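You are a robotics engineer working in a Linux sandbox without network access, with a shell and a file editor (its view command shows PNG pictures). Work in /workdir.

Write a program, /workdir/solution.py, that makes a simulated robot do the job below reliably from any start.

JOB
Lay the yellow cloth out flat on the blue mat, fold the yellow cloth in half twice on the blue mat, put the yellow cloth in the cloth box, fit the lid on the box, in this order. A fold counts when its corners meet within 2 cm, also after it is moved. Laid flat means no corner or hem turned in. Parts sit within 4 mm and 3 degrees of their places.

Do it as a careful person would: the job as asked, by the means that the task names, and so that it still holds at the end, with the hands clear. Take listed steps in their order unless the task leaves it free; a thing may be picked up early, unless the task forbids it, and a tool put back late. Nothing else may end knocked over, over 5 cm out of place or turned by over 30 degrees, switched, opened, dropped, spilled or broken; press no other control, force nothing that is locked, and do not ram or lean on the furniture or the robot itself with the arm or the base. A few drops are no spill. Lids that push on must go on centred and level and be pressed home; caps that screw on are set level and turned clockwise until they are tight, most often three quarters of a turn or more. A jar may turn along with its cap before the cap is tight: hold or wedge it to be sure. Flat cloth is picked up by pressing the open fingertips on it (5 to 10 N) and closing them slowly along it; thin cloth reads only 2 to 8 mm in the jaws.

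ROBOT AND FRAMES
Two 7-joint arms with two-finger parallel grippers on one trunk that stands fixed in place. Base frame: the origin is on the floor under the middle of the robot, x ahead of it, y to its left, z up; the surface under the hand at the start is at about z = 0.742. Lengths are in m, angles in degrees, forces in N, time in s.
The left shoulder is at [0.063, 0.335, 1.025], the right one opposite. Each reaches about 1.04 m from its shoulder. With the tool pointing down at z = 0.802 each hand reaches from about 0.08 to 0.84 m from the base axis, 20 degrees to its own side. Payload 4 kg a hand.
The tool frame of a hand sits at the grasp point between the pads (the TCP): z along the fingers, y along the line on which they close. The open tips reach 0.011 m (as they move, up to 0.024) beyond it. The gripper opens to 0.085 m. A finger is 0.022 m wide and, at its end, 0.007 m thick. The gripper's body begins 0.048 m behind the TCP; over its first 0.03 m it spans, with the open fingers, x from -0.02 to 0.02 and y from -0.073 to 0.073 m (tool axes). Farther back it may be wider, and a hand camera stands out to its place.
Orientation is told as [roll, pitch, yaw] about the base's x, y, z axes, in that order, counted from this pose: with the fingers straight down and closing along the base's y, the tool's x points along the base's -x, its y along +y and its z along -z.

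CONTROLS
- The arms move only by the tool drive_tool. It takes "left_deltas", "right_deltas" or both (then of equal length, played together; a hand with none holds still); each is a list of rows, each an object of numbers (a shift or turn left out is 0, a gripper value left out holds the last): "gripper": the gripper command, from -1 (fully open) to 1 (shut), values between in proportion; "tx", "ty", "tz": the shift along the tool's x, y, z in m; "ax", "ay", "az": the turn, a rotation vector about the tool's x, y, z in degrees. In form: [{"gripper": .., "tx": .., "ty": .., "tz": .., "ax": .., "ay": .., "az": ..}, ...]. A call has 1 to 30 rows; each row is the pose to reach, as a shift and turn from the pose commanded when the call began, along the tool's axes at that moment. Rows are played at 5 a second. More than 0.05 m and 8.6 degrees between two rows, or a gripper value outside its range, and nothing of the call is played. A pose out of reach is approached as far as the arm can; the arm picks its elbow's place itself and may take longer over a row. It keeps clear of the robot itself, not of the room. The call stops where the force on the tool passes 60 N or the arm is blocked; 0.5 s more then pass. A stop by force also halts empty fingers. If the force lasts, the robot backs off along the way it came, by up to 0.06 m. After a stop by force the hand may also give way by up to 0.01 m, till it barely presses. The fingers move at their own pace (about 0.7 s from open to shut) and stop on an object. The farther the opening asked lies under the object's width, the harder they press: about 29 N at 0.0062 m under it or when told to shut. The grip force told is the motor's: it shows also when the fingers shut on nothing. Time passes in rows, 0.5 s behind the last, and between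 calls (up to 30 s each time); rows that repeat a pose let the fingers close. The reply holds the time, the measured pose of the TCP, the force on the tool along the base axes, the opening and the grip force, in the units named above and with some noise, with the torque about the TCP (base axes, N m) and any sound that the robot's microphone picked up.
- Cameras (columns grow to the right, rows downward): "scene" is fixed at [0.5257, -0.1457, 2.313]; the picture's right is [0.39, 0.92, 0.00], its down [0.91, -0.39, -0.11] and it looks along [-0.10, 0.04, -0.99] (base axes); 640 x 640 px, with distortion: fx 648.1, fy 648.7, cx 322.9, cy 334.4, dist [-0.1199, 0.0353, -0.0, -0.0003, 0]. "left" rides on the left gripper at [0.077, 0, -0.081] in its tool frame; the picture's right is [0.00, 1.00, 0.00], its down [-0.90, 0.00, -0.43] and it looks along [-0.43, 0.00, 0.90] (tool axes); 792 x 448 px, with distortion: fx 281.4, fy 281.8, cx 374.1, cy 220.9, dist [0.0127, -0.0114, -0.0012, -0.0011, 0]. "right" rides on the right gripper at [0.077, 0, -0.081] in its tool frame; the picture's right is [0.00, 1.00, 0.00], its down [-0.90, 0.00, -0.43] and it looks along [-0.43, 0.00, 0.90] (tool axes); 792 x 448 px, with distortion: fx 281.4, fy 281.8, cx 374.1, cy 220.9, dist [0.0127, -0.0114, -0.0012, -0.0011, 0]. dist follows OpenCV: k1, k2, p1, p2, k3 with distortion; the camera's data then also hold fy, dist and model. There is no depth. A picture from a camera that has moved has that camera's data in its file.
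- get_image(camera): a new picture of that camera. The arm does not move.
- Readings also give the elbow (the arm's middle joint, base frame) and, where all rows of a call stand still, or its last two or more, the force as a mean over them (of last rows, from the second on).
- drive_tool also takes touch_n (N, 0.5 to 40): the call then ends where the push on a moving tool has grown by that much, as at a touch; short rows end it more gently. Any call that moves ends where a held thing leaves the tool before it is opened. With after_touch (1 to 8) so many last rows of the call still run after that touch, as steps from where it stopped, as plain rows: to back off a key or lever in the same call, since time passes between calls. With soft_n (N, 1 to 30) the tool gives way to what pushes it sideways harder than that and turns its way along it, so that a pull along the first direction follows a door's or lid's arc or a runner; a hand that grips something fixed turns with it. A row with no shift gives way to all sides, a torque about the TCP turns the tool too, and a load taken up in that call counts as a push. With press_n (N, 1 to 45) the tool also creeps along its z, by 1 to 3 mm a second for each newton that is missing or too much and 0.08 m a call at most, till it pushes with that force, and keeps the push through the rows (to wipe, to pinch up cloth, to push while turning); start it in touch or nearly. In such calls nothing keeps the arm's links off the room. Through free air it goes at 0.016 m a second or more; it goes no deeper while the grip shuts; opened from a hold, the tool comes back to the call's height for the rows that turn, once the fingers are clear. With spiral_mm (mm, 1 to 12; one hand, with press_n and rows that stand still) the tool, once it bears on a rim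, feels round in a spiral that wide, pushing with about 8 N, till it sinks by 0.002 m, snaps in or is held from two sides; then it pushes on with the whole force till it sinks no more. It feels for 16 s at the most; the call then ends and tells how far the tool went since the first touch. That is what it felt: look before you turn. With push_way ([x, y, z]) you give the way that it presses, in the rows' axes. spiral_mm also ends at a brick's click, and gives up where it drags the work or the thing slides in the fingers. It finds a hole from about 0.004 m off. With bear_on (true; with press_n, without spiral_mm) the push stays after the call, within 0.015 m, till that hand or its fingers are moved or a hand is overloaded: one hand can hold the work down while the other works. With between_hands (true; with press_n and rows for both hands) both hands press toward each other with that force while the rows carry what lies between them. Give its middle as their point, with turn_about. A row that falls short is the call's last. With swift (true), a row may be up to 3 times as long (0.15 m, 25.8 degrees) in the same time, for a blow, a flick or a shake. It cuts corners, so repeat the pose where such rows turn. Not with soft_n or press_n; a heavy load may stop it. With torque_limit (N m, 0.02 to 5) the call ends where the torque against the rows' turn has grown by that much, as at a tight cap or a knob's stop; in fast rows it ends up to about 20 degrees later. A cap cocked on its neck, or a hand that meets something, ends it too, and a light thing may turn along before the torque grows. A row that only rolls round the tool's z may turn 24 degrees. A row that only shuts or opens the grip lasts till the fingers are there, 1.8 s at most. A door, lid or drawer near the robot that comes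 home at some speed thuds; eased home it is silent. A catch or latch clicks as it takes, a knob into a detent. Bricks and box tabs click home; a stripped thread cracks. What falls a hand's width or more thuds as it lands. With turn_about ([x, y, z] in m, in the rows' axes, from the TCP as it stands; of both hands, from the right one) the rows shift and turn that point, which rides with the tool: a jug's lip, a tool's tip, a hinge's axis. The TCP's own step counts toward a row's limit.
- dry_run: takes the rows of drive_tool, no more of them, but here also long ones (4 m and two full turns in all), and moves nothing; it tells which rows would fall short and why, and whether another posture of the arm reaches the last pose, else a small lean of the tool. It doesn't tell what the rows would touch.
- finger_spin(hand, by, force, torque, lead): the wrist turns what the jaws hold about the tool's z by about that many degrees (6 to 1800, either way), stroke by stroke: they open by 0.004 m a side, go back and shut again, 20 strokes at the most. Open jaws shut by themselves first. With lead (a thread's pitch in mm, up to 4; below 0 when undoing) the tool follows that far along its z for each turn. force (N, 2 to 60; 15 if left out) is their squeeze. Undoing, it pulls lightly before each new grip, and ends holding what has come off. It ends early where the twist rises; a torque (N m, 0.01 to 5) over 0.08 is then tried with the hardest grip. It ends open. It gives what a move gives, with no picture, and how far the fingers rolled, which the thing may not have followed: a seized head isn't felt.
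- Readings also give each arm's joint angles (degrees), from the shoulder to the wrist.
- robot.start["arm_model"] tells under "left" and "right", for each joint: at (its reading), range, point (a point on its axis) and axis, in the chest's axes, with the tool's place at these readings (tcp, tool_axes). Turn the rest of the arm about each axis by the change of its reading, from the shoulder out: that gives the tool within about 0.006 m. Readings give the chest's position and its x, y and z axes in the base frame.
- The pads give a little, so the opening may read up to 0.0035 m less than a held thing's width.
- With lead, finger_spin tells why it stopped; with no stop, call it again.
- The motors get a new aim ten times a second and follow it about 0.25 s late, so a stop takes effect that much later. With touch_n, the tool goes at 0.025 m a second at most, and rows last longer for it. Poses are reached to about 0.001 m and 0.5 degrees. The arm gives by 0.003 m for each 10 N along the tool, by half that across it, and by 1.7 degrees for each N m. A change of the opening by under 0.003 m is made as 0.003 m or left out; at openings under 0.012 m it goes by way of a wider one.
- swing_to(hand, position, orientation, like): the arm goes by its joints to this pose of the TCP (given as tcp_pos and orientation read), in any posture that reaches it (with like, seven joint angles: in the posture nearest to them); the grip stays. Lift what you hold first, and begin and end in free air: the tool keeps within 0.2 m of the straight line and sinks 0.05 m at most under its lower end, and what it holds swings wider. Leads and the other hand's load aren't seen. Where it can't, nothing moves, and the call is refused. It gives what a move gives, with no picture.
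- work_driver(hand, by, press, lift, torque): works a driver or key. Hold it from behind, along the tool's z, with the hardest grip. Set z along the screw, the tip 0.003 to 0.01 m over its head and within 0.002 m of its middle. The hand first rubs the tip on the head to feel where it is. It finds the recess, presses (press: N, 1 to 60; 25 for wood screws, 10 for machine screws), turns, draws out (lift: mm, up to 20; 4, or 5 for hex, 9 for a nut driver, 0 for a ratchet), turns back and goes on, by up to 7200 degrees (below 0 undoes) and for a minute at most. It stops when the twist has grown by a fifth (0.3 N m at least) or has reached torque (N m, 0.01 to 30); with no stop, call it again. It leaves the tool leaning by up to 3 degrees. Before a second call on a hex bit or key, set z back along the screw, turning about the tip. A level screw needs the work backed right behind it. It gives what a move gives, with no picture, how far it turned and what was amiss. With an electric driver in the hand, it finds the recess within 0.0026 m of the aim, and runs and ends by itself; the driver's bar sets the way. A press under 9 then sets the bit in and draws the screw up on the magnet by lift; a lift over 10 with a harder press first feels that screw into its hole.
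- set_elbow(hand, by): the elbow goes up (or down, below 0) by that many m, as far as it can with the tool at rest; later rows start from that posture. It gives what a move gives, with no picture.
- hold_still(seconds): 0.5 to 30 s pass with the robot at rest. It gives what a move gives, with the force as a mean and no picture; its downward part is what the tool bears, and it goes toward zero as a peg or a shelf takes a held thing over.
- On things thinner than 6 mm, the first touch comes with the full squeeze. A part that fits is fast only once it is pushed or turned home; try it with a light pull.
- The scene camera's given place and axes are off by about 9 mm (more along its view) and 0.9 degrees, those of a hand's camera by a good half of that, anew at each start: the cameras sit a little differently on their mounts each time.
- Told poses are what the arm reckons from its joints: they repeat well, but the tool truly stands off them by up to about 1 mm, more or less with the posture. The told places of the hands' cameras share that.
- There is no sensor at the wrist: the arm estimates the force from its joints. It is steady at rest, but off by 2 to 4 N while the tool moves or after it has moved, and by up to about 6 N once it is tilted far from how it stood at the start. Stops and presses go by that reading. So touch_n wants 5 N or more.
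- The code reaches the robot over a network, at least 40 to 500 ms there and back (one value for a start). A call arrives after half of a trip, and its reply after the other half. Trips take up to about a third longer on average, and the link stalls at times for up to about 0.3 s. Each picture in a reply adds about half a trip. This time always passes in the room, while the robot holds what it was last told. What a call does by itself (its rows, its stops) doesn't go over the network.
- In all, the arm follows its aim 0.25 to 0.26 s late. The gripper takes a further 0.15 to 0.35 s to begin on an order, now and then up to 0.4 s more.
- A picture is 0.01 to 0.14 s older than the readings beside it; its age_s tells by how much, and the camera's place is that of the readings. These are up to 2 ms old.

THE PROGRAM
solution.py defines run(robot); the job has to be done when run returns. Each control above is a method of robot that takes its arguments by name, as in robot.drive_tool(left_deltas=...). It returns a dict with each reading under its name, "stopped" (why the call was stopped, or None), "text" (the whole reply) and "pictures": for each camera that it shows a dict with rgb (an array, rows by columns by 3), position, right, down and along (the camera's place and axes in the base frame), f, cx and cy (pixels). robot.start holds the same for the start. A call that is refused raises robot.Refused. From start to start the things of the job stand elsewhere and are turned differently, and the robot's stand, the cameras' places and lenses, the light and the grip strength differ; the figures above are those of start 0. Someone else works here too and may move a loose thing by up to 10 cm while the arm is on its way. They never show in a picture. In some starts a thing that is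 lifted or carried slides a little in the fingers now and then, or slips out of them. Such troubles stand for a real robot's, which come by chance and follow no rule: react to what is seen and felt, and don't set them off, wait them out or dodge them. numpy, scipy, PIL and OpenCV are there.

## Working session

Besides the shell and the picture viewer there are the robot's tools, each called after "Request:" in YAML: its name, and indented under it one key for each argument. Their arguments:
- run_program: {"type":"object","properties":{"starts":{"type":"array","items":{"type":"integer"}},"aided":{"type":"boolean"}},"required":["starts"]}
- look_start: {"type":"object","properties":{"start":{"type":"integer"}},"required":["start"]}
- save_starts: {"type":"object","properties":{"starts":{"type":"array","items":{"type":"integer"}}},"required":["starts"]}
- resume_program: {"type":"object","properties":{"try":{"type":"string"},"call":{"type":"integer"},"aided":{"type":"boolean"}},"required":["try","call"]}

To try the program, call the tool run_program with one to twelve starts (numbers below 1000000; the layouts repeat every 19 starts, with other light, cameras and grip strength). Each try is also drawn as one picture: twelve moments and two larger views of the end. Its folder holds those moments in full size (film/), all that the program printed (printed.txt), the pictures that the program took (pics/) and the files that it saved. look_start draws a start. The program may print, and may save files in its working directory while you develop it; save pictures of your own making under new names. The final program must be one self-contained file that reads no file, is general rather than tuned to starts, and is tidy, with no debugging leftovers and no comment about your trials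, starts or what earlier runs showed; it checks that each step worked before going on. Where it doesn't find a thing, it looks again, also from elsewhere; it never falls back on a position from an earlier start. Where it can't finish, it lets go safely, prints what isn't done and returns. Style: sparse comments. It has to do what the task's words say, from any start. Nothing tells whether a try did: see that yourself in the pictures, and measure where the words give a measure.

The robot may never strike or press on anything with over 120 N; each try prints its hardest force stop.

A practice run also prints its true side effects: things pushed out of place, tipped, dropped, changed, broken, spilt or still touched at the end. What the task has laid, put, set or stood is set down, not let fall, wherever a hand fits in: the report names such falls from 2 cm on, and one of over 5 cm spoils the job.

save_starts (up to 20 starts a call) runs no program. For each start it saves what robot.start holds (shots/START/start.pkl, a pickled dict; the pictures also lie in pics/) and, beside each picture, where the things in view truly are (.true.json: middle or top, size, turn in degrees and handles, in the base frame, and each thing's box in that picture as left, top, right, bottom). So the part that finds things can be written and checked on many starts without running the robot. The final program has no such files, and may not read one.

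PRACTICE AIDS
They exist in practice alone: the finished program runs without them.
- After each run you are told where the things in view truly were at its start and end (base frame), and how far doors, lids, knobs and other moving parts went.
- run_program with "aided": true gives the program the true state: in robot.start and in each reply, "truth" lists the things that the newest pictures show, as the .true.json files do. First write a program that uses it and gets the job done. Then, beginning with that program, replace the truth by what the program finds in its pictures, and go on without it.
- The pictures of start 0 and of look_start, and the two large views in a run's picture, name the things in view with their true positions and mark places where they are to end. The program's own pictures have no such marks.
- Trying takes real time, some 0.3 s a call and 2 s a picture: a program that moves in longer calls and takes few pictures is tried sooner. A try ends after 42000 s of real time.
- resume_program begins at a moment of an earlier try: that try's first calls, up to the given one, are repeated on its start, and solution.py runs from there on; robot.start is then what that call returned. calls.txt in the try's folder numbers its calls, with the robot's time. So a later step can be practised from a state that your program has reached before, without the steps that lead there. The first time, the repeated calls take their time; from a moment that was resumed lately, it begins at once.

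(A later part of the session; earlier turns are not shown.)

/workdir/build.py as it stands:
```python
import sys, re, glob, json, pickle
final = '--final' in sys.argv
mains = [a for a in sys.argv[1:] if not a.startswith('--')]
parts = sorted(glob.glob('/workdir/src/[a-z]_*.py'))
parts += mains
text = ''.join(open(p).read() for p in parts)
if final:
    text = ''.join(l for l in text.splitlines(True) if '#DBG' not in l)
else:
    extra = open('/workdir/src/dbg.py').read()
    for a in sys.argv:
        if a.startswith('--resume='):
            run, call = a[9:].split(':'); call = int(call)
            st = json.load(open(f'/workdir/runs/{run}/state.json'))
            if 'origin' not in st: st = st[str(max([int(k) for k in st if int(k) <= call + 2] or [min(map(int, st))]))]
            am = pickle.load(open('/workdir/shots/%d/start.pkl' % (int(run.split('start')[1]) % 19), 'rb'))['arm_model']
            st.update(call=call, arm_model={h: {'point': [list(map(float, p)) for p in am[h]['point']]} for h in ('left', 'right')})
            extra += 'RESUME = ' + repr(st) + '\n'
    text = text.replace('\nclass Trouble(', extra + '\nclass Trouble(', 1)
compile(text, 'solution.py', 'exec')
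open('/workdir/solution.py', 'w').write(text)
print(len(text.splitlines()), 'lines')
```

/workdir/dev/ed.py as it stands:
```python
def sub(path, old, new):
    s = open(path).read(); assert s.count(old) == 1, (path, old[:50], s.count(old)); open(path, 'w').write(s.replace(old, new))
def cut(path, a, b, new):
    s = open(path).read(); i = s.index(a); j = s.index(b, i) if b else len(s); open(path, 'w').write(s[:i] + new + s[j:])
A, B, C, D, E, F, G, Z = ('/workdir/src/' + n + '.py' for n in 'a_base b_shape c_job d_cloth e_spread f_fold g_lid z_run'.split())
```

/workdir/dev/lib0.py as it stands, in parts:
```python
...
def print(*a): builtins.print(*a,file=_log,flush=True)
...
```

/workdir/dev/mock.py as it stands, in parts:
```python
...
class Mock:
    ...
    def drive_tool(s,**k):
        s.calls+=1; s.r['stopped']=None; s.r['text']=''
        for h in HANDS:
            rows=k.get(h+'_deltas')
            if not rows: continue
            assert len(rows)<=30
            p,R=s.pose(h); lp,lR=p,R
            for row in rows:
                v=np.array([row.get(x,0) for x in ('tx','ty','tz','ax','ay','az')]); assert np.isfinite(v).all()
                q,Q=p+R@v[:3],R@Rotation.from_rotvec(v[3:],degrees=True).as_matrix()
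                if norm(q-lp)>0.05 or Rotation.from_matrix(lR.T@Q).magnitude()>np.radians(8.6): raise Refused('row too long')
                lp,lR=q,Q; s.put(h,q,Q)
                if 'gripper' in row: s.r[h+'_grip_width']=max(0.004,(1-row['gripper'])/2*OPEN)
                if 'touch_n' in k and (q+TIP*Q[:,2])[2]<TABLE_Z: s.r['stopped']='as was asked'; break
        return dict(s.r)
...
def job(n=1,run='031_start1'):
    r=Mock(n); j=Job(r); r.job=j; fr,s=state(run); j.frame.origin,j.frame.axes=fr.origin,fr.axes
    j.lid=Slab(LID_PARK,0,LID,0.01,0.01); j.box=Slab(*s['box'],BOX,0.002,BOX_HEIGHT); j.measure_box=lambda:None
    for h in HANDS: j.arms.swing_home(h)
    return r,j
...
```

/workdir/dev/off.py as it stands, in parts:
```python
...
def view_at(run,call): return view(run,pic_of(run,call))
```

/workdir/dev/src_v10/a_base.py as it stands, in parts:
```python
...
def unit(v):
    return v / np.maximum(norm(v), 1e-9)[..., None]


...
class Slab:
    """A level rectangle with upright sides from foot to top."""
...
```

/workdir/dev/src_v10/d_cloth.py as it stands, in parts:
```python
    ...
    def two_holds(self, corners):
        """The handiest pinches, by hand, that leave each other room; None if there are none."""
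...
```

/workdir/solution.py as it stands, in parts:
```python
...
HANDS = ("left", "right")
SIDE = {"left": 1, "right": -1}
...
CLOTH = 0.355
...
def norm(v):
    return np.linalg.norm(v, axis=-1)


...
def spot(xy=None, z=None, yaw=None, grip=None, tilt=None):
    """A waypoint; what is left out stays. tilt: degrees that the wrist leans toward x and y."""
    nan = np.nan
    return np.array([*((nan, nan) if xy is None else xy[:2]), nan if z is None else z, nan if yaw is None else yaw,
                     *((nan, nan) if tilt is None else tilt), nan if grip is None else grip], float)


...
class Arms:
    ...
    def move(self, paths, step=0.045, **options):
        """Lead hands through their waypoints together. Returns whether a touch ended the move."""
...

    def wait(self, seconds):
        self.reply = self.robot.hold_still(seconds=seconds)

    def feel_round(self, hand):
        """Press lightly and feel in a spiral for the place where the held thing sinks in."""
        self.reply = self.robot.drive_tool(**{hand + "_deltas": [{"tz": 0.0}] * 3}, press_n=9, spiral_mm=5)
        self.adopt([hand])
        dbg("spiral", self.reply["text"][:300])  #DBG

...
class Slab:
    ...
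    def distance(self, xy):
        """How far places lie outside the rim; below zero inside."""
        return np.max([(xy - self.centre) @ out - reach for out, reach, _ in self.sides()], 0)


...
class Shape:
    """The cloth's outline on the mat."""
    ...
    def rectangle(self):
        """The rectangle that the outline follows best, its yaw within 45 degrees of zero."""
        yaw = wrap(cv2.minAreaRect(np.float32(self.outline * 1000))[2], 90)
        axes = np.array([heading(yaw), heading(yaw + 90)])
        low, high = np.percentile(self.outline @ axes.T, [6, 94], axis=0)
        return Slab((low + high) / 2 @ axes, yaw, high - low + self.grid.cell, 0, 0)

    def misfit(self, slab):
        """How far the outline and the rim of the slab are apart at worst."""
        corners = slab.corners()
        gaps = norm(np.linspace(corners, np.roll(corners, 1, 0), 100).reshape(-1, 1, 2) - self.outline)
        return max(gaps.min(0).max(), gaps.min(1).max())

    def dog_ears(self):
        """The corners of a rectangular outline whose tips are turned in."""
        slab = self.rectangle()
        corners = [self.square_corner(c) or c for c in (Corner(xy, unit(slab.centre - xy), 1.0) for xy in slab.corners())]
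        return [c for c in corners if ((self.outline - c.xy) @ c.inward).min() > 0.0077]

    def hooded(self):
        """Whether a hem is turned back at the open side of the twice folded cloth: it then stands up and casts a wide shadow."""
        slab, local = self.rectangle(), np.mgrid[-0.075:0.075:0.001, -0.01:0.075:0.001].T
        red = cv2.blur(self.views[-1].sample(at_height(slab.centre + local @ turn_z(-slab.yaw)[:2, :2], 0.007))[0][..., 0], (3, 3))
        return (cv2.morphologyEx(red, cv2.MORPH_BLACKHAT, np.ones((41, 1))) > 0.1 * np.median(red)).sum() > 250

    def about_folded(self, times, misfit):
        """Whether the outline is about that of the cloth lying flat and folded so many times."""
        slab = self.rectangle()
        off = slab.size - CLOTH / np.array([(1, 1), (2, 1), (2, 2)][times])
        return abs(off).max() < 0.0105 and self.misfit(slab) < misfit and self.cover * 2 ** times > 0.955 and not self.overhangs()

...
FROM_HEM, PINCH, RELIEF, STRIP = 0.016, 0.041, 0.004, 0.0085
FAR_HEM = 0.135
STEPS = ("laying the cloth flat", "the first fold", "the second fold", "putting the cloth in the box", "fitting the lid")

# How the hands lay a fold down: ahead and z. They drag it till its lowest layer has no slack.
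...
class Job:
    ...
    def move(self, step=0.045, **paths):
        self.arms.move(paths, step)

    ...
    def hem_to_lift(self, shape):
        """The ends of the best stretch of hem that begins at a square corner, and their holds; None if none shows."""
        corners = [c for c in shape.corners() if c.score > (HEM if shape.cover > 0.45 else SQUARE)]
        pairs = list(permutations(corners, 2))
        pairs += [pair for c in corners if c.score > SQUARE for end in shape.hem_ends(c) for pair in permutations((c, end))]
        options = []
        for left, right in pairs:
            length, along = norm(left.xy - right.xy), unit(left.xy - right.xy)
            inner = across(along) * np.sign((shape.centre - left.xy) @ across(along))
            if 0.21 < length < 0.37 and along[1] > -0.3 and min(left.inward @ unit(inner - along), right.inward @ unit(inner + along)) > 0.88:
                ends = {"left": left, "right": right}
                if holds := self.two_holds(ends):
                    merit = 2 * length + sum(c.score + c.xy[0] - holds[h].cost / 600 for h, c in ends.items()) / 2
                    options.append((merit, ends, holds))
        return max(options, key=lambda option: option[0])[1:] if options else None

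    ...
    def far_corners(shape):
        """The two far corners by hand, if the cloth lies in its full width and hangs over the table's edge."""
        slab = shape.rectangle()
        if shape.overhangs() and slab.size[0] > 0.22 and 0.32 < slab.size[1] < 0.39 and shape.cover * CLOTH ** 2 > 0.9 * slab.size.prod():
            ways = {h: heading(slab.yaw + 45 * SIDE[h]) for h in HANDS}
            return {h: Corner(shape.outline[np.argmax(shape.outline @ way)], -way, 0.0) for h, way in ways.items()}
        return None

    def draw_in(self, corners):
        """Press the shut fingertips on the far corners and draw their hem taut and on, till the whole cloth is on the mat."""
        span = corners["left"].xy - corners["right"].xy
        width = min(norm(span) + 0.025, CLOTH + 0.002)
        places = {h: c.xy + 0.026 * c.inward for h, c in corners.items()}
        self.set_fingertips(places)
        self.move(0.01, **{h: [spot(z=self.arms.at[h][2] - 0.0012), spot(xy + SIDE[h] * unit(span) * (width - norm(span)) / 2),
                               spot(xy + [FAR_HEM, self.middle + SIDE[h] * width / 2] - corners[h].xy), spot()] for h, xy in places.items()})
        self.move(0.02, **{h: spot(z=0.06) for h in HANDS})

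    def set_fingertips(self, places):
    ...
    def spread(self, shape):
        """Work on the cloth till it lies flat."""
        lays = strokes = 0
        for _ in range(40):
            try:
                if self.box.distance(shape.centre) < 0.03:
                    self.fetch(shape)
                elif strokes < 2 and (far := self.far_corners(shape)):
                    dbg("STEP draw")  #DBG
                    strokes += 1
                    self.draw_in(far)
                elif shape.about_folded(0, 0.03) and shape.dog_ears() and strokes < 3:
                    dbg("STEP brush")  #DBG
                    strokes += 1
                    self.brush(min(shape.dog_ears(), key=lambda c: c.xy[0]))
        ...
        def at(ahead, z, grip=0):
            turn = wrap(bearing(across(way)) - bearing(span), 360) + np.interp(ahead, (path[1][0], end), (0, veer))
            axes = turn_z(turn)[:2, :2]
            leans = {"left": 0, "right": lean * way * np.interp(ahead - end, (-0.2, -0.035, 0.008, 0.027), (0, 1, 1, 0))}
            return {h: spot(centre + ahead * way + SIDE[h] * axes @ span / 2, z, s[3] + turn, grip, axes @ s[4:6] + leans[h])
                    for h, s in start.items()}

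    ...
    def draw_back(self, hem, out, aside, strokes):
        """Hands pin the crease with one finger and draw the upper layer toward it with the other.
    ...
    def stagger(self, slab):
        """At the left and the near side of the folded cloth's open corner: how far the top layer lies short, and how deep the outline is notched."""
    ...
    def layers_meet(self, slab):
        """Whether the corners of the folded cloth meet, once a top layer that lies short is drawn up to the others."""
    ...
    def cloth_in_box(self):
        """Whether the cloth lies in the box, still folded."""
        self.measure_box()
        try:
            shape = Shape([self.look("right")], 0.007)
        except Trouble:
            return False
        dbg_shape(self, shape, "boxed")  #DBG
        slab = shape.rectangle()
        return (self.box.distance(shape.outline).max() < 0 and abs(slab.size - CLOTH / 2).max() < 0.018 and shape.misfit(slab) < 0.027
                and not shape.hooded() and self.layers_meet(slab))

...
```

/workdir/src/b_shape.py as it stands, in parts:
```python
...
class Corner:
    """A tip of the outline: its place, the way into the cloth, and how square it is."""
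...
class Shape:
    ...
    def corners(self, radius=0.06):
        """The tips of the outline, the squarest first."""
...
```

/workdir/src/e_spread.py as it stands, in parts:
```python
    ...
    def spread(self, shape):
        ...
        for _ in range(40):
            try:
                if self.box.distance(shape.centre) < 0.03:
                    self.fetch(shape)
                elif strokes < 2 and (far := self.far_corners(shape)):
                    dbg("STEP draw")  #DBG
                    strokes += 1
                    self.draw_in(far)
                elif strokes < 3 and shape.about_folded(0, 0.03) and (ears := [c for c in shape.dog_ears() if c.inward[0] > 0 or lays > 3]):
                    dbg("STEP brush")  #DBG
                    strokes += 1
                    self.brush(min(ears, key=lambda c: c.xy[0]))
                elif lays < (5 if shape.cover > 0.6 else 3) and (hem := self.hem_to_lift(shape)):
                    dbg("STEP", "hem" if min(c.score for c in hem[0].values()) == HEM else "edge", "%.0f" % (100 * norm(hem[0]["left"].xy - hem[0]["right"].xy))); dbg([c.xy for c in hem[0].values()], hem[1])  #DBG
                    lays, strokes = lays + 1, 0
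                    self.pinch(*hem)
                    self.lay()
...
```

View /tmp/a.png

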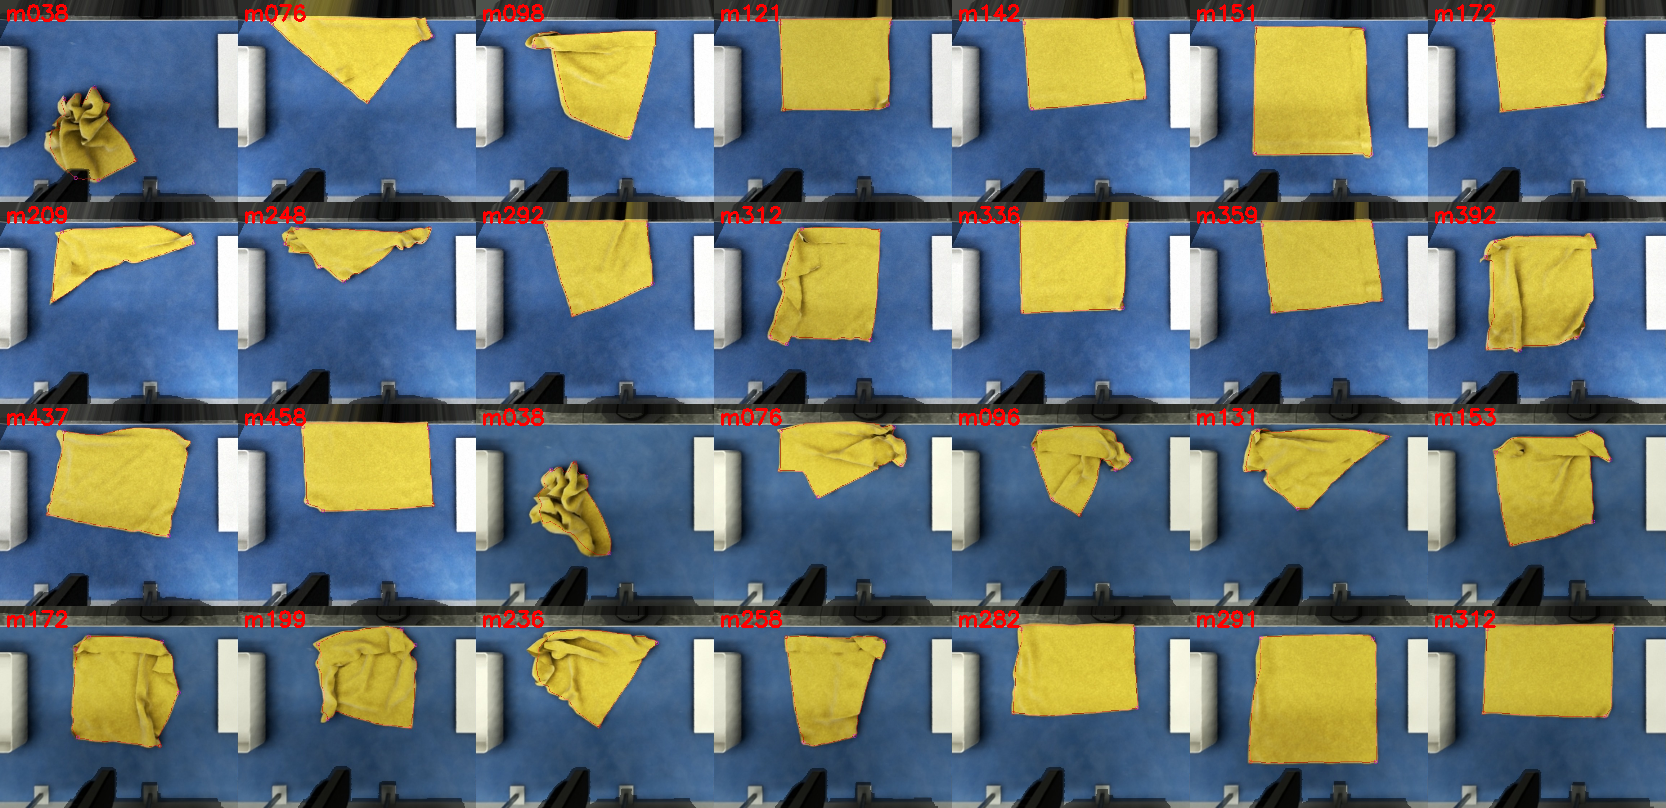

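```bash
cd /workdir && python3 - <<'F'
import re,glob
for d in sorted(glob.glob('/workdir/runs/089_*')+glob.glob('/workdir/runs/09[278]_*')+glob.glob('/workdir/runs/102_*')):
    L=open(d+'/log.txt').read()
    S=[(int(m[1]),*map(float,m.groups()[1:5]),m[6],'WHOLE' in L[max(0,m.start()-1800):m.start()] and float(re.findall(r'WHOLE (\S+)',L[:m.start()])[-1])>0.8) for m in re.finditer(r'^\[(\d+)\] survey cover (\S+) rect (\S+)x(\S+) yaw (\S+).*\n(?:  TRUE.*\n)?STEP (\w+)',L,re.M)]
    for a,b in zip(S,S[1:]):
        if a[6] and a[2]>0.22 and 0.25<a[3]<=0.32 and a[1]*0.126>0.9*a[2]*a[3]: print(d[14:],a[:6],'->',b[1:6])
F
cat > /tmp/t.py <<'F'
import sys; sys.path.insert(0,'/workdir/dev')
from mock import *
for run in ['102_start%d'%s for s in range(90,102)]+['098_start%d'%s for s in range(83,90)]:
    r,j=job(int(run.split('start')[1])%19,run); sl=Slab((-0.043,j.middle),0,(0.355,0.30),0,0); K=sl.corners()
    C=[Corner(k,unit(np.sign(sl.centre-k)),0.9) for k in K]  # far-left, near-left, near-right, far-right
    out=[]
    for l,rr in ((0,3),(1,0),(0,1),(3,2),(2,3)):
        h=j.two_holds({'left':C[l],'right':C[rr]}); out.append(h and (round(h['left'].cost),round(h['right'].cost)))
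    print(run,out)
F
python3 /tmp/t.py
```

```text
089_start41 (161, 0.554, 0.249, 0.295, -2.0, 'edge') -> (0.715, 0.258, 0.356, -1.0, 'draw')
089_start42 (388, 0.615, 0.254, 0.318, 2.0, 'hem') -> (0.639, 0.258, 0.318, 0.0, 'edge')
089_start42 (409, 0.639, 0.258, 0.318, 0.0, 'edge') -> (0.654, 0.258, 0.322, 0.0, 'draw')
089_start43 (98, 0.558, 0.24, 0.304, 0.0, 'open') -> (0.339, 0.155, 0.328, -1.0, 'open')
089_start51 (95, 0.506, 0.251, 0.271, -3.0, 'edge') -> (0.629, 0.296, 0.314, 3.0, 'edge')
092_start55 (134, 0.621, 0.254, 0.317, -2.0, 'hem') -> (0.695, 0.256, 0.354, -2.0, 'draw')
092_start63 (120, 0.604, 0.254, 0.312, 0.0, 'hem') -> (0.675, 0.251, 0.353, -3.0, 'draw')
097_start74 (122, 0.58, 0.253, 0.297, 0.0, 'hem') -> (0.683, 0.31, 0.312, 0.0, 'edge')
097_start79 (73, 0.573, 0.256, 0.298, 0.0, 'hem') -> (0.453, 0.3, 0.226, 13.0, 'open')
098_start82 (112, 0.54, 0.246, 0.284, 0.0, 'edge') -> (0.726, 0.311, 0.309, 0.0, 'hem')
098_start82 (171, 0.623, 0.259, 0.31, 0.0, 'edge') -> (0.562, 0.248, 0.296, -3.0, 'open')
098_start82 (193, 0.562, 0.248, 0.296, -3.0, 'open') -> (0.669, 0.287, 0.35, -23.0, 'edge')
098_start87 (274, 0.55, 0.249, 0.29, 3.0, 'edge') -> (0.752, 0.299, 0.345, 6.0, 'edge')
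102_start100 (121, 0.599, 0.252, 0.302, 0.0, 'hem') -> (0.597, 0.249, 0.323, 4.0, 'draw')
102_start100 (172, 0.579, 0.252, 0.311, 1.0, 'open') -> (0.321, 0.161, 0.392, 23.0, 'open')
102_start100 (336, 0.578, 0.254, 0.292, 0.0, 'edge') -> (0.59, 0.253, 0.311, 6.0, 'open')
102_start100 (359, 0.59, 0.253, 0.311, 6.0, 'open') -> (0.655, 0.312, 0.294, 1.0, 'open')
102_start95 (308, 0.585, 0.242, 0.308, 0.0, 'edge') -> (0.693, 0.25, 0.356, 0.0, 'draw')
102_start90 [(0, 0), (0, 6), (0, 0), (6, 0), (0, 0)]
102_start91 [(0, 2), (0, 80), None, (0, 0), (0, 8)]
102_start92 [(0, 6), (0, 106), None, (4, 0), (0, 8)]
102_start93 [(0, 0), (0, 6), (0, 0), (0, 0), (0, 0)]
102_start94 [(0, 0), (0, 28), None, (4, 0), (0, 4)]
102_start95 [(0, 0), (0, 0), (0, 0), (2, 2), (0, 134)]
102_start96 [(0, 0), (0, 6), (0, 0), (8, 0), None]
102_start97 [(0, 0), (0, 8), (134, 0), (0, 0), (0, 0)]
102_start98 [(0, 0), (0, 14), None, (14, 0), (0, 0)]
102_start99 [(0, 0), (0, 4), (0, 0), (18, 0), (0, 134)]
102_start100 [(0, 0), (0, 20), None, (0, 0), (0, 0)]
102_start101 [(0, 4), (0, 106), None, (0, 0), (0, 8)]
098_start83 [(0, 0), (0, 0), (0, 0), (0, 0), (0, 134)]
098_start84 [(0, 0), (2, 0), (0, 0), (0, 0), (0, 0)]
098_start85 [(0, 20), (0, 106), None, (14, 0), (0, 64)]
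098_start86 [(0, 0), (0, 0), (0, 0), (0, 0), (0, 0)]
098_start87 [(0, 0), (0, 8), (0, 0), (0, 0), (0, 0)]
098_start88 [(0, 0), (0, 26), None, (0, 0), (0, 0)]
098_start89 [(0, 0), (0, 10), None, (6, 0), (0, 0)]
```

```bash
cd /workdir && python3 - <<'F'
import sys; sys.path.insert(0,'dev')
from ed import *
sub(E,'0.32 < slab.size[1] < 0.39','0.28 < slab.size[1] < 0.39')
sub(E,'if the cloth lies in its full width and hangs','if the cloth lies as a sheet and hangs')
sub(E,'merit = 2 * length + sum(','merit = 2 * length + 0.2 * (length > 0.34) + sum(')
sub(E,'        for _ in range(40):\n','        while self.arms.reply["clock"] < PATIENCE:\n')
sub(C,'FAR_HEM = 0.135\n','FAR_HEM = 0.135\nPATIENCE = 1800\n')
cut(A,'    def wait(self','    def feel_round','')
import re,glob,numpy as np
for d in sorted(glob.glob('/workdir/runs/0[89]?_*')+glob.glob('/workdir/runs/102_*')):
    try: L=open(d+'/log.txt').read()
    except: continue
    for m in re.finditer(r'^STEP edge (\d+)\n\[array\((\[.*?\])\), array\((\[.*?\])\)\]',L,re.M):
        w=np.array(eval(m[2]))-eval(m[3]); w/=np.linalg.norm(w)
        if w[1]<0.6: print(d[14:],m[1],w.round(2),re.findall(r'^(?:gap .{5}|STEP \w+|TROUBLE.{40})',L[m.end():],re.M)[:3])
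F
sed -i "s/s.calls+=1; s.r\['stopped'\]/s.calls+=1; s.r['clock']=s.calls*8; s.r['stopped']/" dev/mock.py; timeout 400 python3 dev/mock.py; python3 build.py --final; python3 -m pyflakes solution.py 2>&1 | head; python3 - <<'F'
import re
s=open('/workdir/solution.py').read()
for n in set(re.findall(r'def (\w+)',s))|set(re.findall(r'\b[A-Z_]{3,}\b',s)):
    if len(re.findall(r'\b'+n+r'\b',s))<2: print('unused',n)
print([len(l) for l in s.split('\n') if len(l)>140], re.findall(r'dbg|snap\(|\btr\(|_sys|_tb|_T\b|_A\b',s))
F
sed -n '/def draw_back/,/def fold_again/p;/def layers_meet/,/def cloth_in_box/p;/def pack_cloth/,$p' solution.py
```

```text
083_start19 28 [ 1.   -0.05] ['gap 0.259', 'STEP edge', 'gap 0.246']
083_start19 29 [1.   0.06] ['gap 0.275', 'STEP draw', 'STEP stretch']
083_start20 29 [-0.97  0.23] ['gap 0.248', 'STEP edge', 'gap 0.274']
083_start20 31 [0.99 0.15] ['gap 0.274', 'STEP edge']
083_start21 28 [0.99 0.14] ['gap 0.281', 'STEP open']
083_start22 28 [0.98 0.21] ['gap 0.265', 'STEP edge', 'gap 0.192']
083_start22 24 [-1.    0.07] ['gap 0.192', 'STEP open', 'gap 0.298']
083_start27 29 [-1.    0.05] ['gap 0.261', 'STEP hem', 'STEP open']
083_start32 31 [-0.99  0.14] ['gap 0.282', 'STEP draw', 'STEP edge']
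083_start32 35 [-1.   -0.02] ['gap 0.302', 'STEP draw', 'STEP brush']
083_start33 31 [0.97 0.25] ['gap 0.278', 'STEP hem', 'gap 0.246']
083_start33 30 [-0.93  0.37] ['gap 0.262', 'STEP draw', 'STEP the']
083_start35 30 [-0.95  0.32] ['gap 0.261', 'STEP draw', 'STEP the']
089_start41 30 [0.96 0.29] ['gap 0.287', 'STEP edge', 'gap 0.298']
089_start42 31 [-0.91  0.42] ['gap 0.264', 'STEP hem', 'gap 0.249']
089_start43 31 [-0.93  0.36] ['gap 0.258', 'STEP open', 'gap 0.313']
089_start47 30 [-0.88  0.47] ['gap 0.277', 'STEP edge', 'gap 0.274']
089_start48 29 [-0.86  0.5 ] ['gap 0.256', 'STEP draw', 'STEP the']
089_start50 25 [1.   0.01] ['gap 0.167', 'STEP open', 'gap 0.264']
089_start51 24 [-1.    0.09] ['gap 0.169', 'STEP edge', 'gap 0.280']
092_start54 30 [-0.9   0.44] ['gap 0.254', 'STEP draw', 'STEP the']
092_start55 30 [0.99 0.16] ['gap 0.282', 'STEP hem', 'gap 0.253']
092_start59 34 [0.93 0.36] ['gap 0.306', 'STEP draw', 'STEP brush']
092_start63 28 [-0.8   0.59] ['gap 0.249', 'STEP edge', 'gap 0.278']
092_start63 31 [0.99 0.14] ['gap 0.278', 'STEP hem', 'gap 0.252']
097_start74 27 [-0.98  0.21] ['gap 0.277', 'STEP hem', 'gap 0.194']
097_start76 22 [1.   0.04] ['gap 0.205', 'STEP edge', 'gap 0.304']
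098_start72 31 [0.99 0.15] ['gap 0.286', 'STEP draw', 'STEP stretch']
098_start81 31 [-0.92  0.39] ['gap 0.273', 'STEP draw', 'STEP the']
098_start86 32 [1. 0.] ['gap 0.295', 'STEP draw', 'STEP the']
098_start87 28 [0.99 0.12] ['gap 0.265', 'STEP edge', 'gap 0.195']
098_start88 29 [-0.87  0.49] ['gap 0.256', 'STEP edge', 'gap 0.279']
098_start88 31 [0.99 0.12] ['gap 0.279', 'STEP draw', 'STEP stretch']
102_start100 30 [-0.97  0.24] ['gap 0.286', 'STEP hem', 'gap 0.243']
102_start100 26 [0.96 0.28] ['gap 0.177', 'STEP edge', 'gap 0.255']
102_start100 31 [-1.    0.09] ['gap 0.255', 'STEP edge', 'gap 0.241']
102_start101 32 [-0.88  0.47] ['gap 0.279', 'STEP draw', 'STEP the']
102_start93 28 [-0.82  0.57] ['gap 0.242', 'STEP edge', 'gap 0.276']
102_start93 30 [0.99 0.16] ['gap 0.276', 'STEP draw', 'STEP edge']
102_start94 34 [-0.99  0.14] ['gap 0.315', 'STEP edge', 'gap 0.305']
102_start95 30 [-0.93  0.36] ['gap 0.282', 'STEP edge', 'gap 0.258']
102_start98 30 [-0.99  0.11] ['gap 0.288', 'STEP open', 'gap 0.261']
spread trouble the cloth does not lie flat 237
spread2 ok 31
fetch ok 9
f1 ok 14
f2 trouble the lower layer does not show 55
stow ok 16
w ok 7
1501 lines
python3.13: No module named pyflakes
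unused CHAIN_APPROX_NONE
unused TCP
unused RETR_EXTERNAL
unused BORDER_REPLICATE
unused MORPH_OPEN
unused MORPH_CLOSE
[142, 141, 145, 155, 145, 146, 151] []
    def draw_back(self, hem, out, aside, strokes):
        """Hands pin the crease with one finger and draw the upper layer toward it with the other.

        Between fingers so close together the lower layer does not buckle along."""
        places = {h: spot(hem + 0.1435 * out + aside * SIDE[h] * across(out), 0.05, bearing(out) + 90 * SIDE[h], 0.034, (0, 0)) for h in strokes}
        if "right" in places and not self.arms.takes("right", places["right"][:2] + 0.004 * out, 0, np.zeros(2)):
            for h in ("right", "left"):
                self.draw_back(hem, out, aside * SIDE[h], {"left": strokes[h]})
            return
        self.travel({"right": spot(hem - 0.02 * out + min(aside, 0) * across(out)), **places}, 0.05)
        self.touch(strokes)
        self.slide_fingers({h: 0.034 - (max(s + 0.0007, 0.0036) if s > 0.0008 else 0) for h, s in strokes.items()}, 0.002, out)

    def bare_strip(self, hem, out):
        """Draw the upper layer back till a strip of the lower one shows, widest in the middle. Returns the open edge and that width."""
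        for _ in range(9):
            self.travel({"right": spot(hem + 0.02 * out, 0.05, bearing(out), PINCH, -14 * out), "left": spot()}, 0.05)
            view = self.look("right")
            hem, (right, middle, left) = self.strips(view, hem, out)
            if max(left, right) < STRIP + 0.003 and (min(left, right) == 0 or abs(left - right) > 0.004):
                wanted = max(0.0045, left, right)
                self.draw_back(hem, out, 0.118, {h: wanted - (s or min(middle - 0.004, 0)) for h, s in (("left", left), ("right", right))})
            elif middle < STRIP - 0.0017:
                self.draw_back(hem, out, 0, {"left": STRIP - middle})
            elif hem_length(view, hem, out) < CLOTH - 0.0105:
                raise Misfolded("a corner is tucked under")
            else:
                return hem, middle
        raise Misfolded("the lower layer does not show")

    def fold_again(self, slab):
    def layers_meet(self, slab):
        """Whether the corners of the folded cloth meet, once a top layer that lies short is drawn up to the others."""
        for strokes_left in (3, 2, 1, 0):
            with suppress(Trouble):
                steps, apart = self.stagger(slab)
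                meet = apart < 0.018
                if not (strokes_left and (0.0125 if meet else 0.008) < steps.max() < 0.035 and abs(self.box.distance(slab.corners()[1])) > 0.018):
                    return meet
                self.even_up(slab, steps.argmax(), steps.max())
        return False

    def gather(self, slab):
        """Stand the second crease up between the fingers. Returns whether its inner layers are caught too."""
        body = heading(slab.yaw + 90)
        edge = slab.centre - body * slab.size[1] / 2
        self.travel({"right": spot(edge + 0.03 * body, 0.09, slab.yaw - 180, PINCH, (0, 0))})
        seen = Shape([self.look("right")]).hem_near(edge)
        if norm(seen.xy - edge) > 0.012:
            raise Trouble("the cloth is no longer where it was seen")
        xy = seen.xy + 0.0087 * body
        self.move(0.03, right=spot(xy - 0.01 * body, 0.03, grip=0.0385, tilt=-3.3 * body))
        self.move(0.004, right=[spot(z=0.001), spot(), spot(xy), spot()])
        if self.pinch_here(["right"], 0.003, body):
            raise Trouble("the cloth could not be pinched")
        return self.arms.width("right") > 0.0022

    def stow(self, slab):
        """Draw the cloth by its second crease over the rim, so that its layers never hang apart."""
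        self.measure_box()
        if not self.gather(slab):
            self.release(0.03)
            if not self.layers_meet(slab):
                raise Misfolded("the layers have come apart")
            self.gather(slab)
        box, body = self.box, heading(self.box.yaw + 90)
        for path in (((0.19, 0.035),), OVER_THE_RIM):
            self.move(0.015, right=[spot(z=0.035)] + [spot(box.centre + way * body, z, box.yaw - 180, None, (0, 0)) for way, z in path])
            self.check_holds()
        self.release(0.03)

    def cloth_in_box(self):
    def pack_cloth(self):
        """Go on from whatever state the cloth is seen in, till it lies folded in the box."""
        expected = ()
        for _ in range(24):
            shape = self.survey()
            folds = next(filter(shape.folded, expected), 0)
            if not shape.folded(folds) or folds == 2 and not self.layers_meet(shape.rectangle()):
                self.done = folds = 0
                shape = self.spread(shape)
            self.done, expected = folds + 1, (folds + 1,) if folds < 2 else ()
            try:
                (self.fold_once, self.fold_again, self.stow)[folds](shape.rectangle())
            except Misfolded:
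                expected = ()
            except Trouble:
                expected += (folds,)
                self.let_go()
            if folds == 2 and self.cloth_in_box():
                self.done = 4
                return
        raise Trouble("the cloth does not stay folded")

    def work(self):
        self.get_ready()
        self.carry_lid(LID_PARK)
        self.pack_cloth()
        self.fit_lid()
        self.done = 5


def run(robot):
    job = Job(robot)
    try:
        job.work()
    except (Trouble, robot.Refused) as trouble:
        print(f"Not done: {', '.join(STEPS[job.done:])} ({trouble}).")
    job.let_go()
    job.stand_clear()
```

```bash
cd /workdir && python3 - <<'F'
import sys; sys.path.insert(0,'dev')
from ed import *
sub(F,'0.034, (0, 0)) for h in strokes}','0.034, (0, 0))\n                  for h in strokes}')
sub(F,'''                self.draw_back(hem, out, 0.118, {h: wanted - (s or min(middle - 0.004, 0)) for h, s in (("left", left), ("right", right))})''','''                self.draw_back(hem, out, 0.118, {h: wanted - (s or min(middle - 0.004, 0)) for h, s in zip(HANDS, (left, right))})''')
sub(F,'''                meet = apart < 0.018
                if not (strokes_left and (0.0125 if meet else 0.008) < steps.max() < 0.035 and abs(self.box.distance(slab.corners()[1])) > 0.018):
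''','''                meet, off_wall = apart < 0.018, abs(self.box.distance(slab.corners()[1])) > 0.018
                if not (strokes_left and off_wall and (0.0125 if meet else 0.008) < steps.max() < 0.035):
''')
sub(F,'''        return (self.box.distance(shape.outline).max() < 0 and abs(slab.size - CLOTH / 2).max() < 0.018 and shape.misfit(slab) < 0.027
                and not''','''        return (self.box.distance(shape.outline).max() < 0 and abs(slab.size - CLOTH / 2).max() < 0.018
                and shape.misfit(slab) < 0.027 and not''')
sub(E,'''        self.move(0.01, **{h: [spot(z=self.arms.at[h][2] - 0.0012), spot(xy + SIDE[h] * unit(span) * (width - norm(span)) / 2),
                               spot(xy + [FAR_HEM, self.middle + SIDE[h] * width / 2] - corners[h].xy), spot()] for h, xy in places.items()})
''','''        self.move(0.01, **{h: [spot(z=self.arms.at[h][2] - 0.0012), spot(xy + SIDE[h] * unit(span) * (width - norm(span)) / 2),
                               spot(xy + [FAR_HEM, self.middle + SIDE[h] * width / 2] - corners[h].xy), spot()]
                           for h, xy in places.items()})
''')
sub(E,'''            try:
                if self.box.distance(shape.centre)''','''            ears = [c for c in shape.dog_ears() if c.inward[0] > 0 or lays > 3] if shape.about_folded(0, 0.03) else []
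            try:
                if self.box.distance(shape.centre)''')
sub(E,'strokes < 3 and shape.about_folded(0, 0.03) and (ears := [c for c in shape.dog_ears() if c.inward[0] > 0 or lays > 3]):','strokes < 3 and ears:')
F
python3 build.py --final; awk 'length>138 {print FNR": "$0}' solution.py
cat > /tmp/t.py <<'F'
import sys; sys.path.insert(0,'/workdir/dev')
from mock import *
for run,n,m in (('102_start92',269,272),('102_start90',189,192),('102_start93',462,465),('098_start89',213,216)):
    r,j=job(int(run.split('start')[1])%19,run); sh=Shape([view_at(run,n)],0.007); j.look=lambda c:view_at(run,m)
    print(run,sh.hooded(),j.stagger(sh.rectangle()),j.layers_meet(sh.rectangle()),r.calls)
for run,n in (('102_start100',151),('102_start100',121),('102_start93',291),('102_start100',38),('102_start100',209)):
    r,j=job(int(run.split('start')[1])%19,run); sh=Shape([view_at(run,n-1),view_at(run,n)]); h=j.hem_to_lift(sh)
    print(run,n,bool(j.far_corners(sh)),sh.about_folded(0,0.03),h and [c.xy.round(2) for c in h[0].values()])
F
python3 /tmp/t.py; timeout 400 python3 dev/mock.py
```

```text
1504 lines
1068:             if 0.21 < length < 0.37 and along[1] > -0.3 and min(left.inward @ unit(inner - along), right.inward @ unit(inner + along)) > 0.88:
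1143:         parts = local[(abs(local) < [0.025, 0.04]).all(1), 0], beside[abs(beside - length / 2) < 0.025], beside[abs(beside + length / 2) < 0.025]
1178:         self.move_pair([at(end + 0.012, low + lean / 8000, 0.03), at(end + 0.027, low, 0.06), at(end + 0.05, low, 0.06), at(end + 0.05, 0.07, 0.06)], 0.01)
1391:         lid = Slab(*best_rectangle(grid, grid.share([view], is_pale, z), (LID, LID), range(-45, 45, 2), norm(grid.xy - at[:2]) < 0.005)[:2], LID, z, z)
102_start92 False (array([0.   , 0.012]), np.float64(0.022000000000000037)) False 25
102_start90 False (array([0.0015, 0.    ]), np.float64(0.0025000000000000022)) True 4
102_start93 False (array([0.0065, 0.0085]), np.float64(0.016500000000000032)) True 4
098_start89 True (array([0.    , 0.0015]), np.float64(0.0028284271247461927)) True 4
102_start100 151 False False [array([-0.23, -0.12]), array([ 0.13, -0.12])]
102_start100 121 True False [array([-0.  ,  0.17]), array([ 0.  , -0.11])]
102_start93 291 False False [array([0.13, 0.22]), array([ 0.13, -0.13])]
102_start100 38 False False None
102_start100 209 False False None
spread trouble the cloth does not lie flat 237
spread2 ok 31
fetch ok 9
f1 ok 14
f2 trouble the lower layer does not show 55
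stow ok 16
w ok 7
```

```bash
cd /workdir && ls && wc -l solution.py && awk 'length>138 {print FILENAME": "FNR": "length}' solution.py src/*.py
```

```text
build.py
dev
loc
log.txt
pics
runs
shots
solution.py
src
start0
1504 solution.py
solution.py: 1068: 142
solution.py: 1143: 145
solution.py: 1178: 155
solution.py: 1391: 151
src/d_cloth.py: 121: 148
src/dbg.py: 19: 152
src/dbg.py: 20: 182
src/dbg.py: 28: 222
src/dbg.py: 45: 148
src/dbg.py: 54: 139
src/dbg.py: 77: 230
src/dbg.py: 86: 241
src/dbg.py: 92: 246
src/e_spread.py: 82: 142
src/e_spread.py: 141: 213
src/f_fold.py: 9: 145
src/f_fold.py: 10: 158
src/f_fold.py: 49: 155
src/f_fold.py: 71: 197
src/g_lid.py: 77: 151
```

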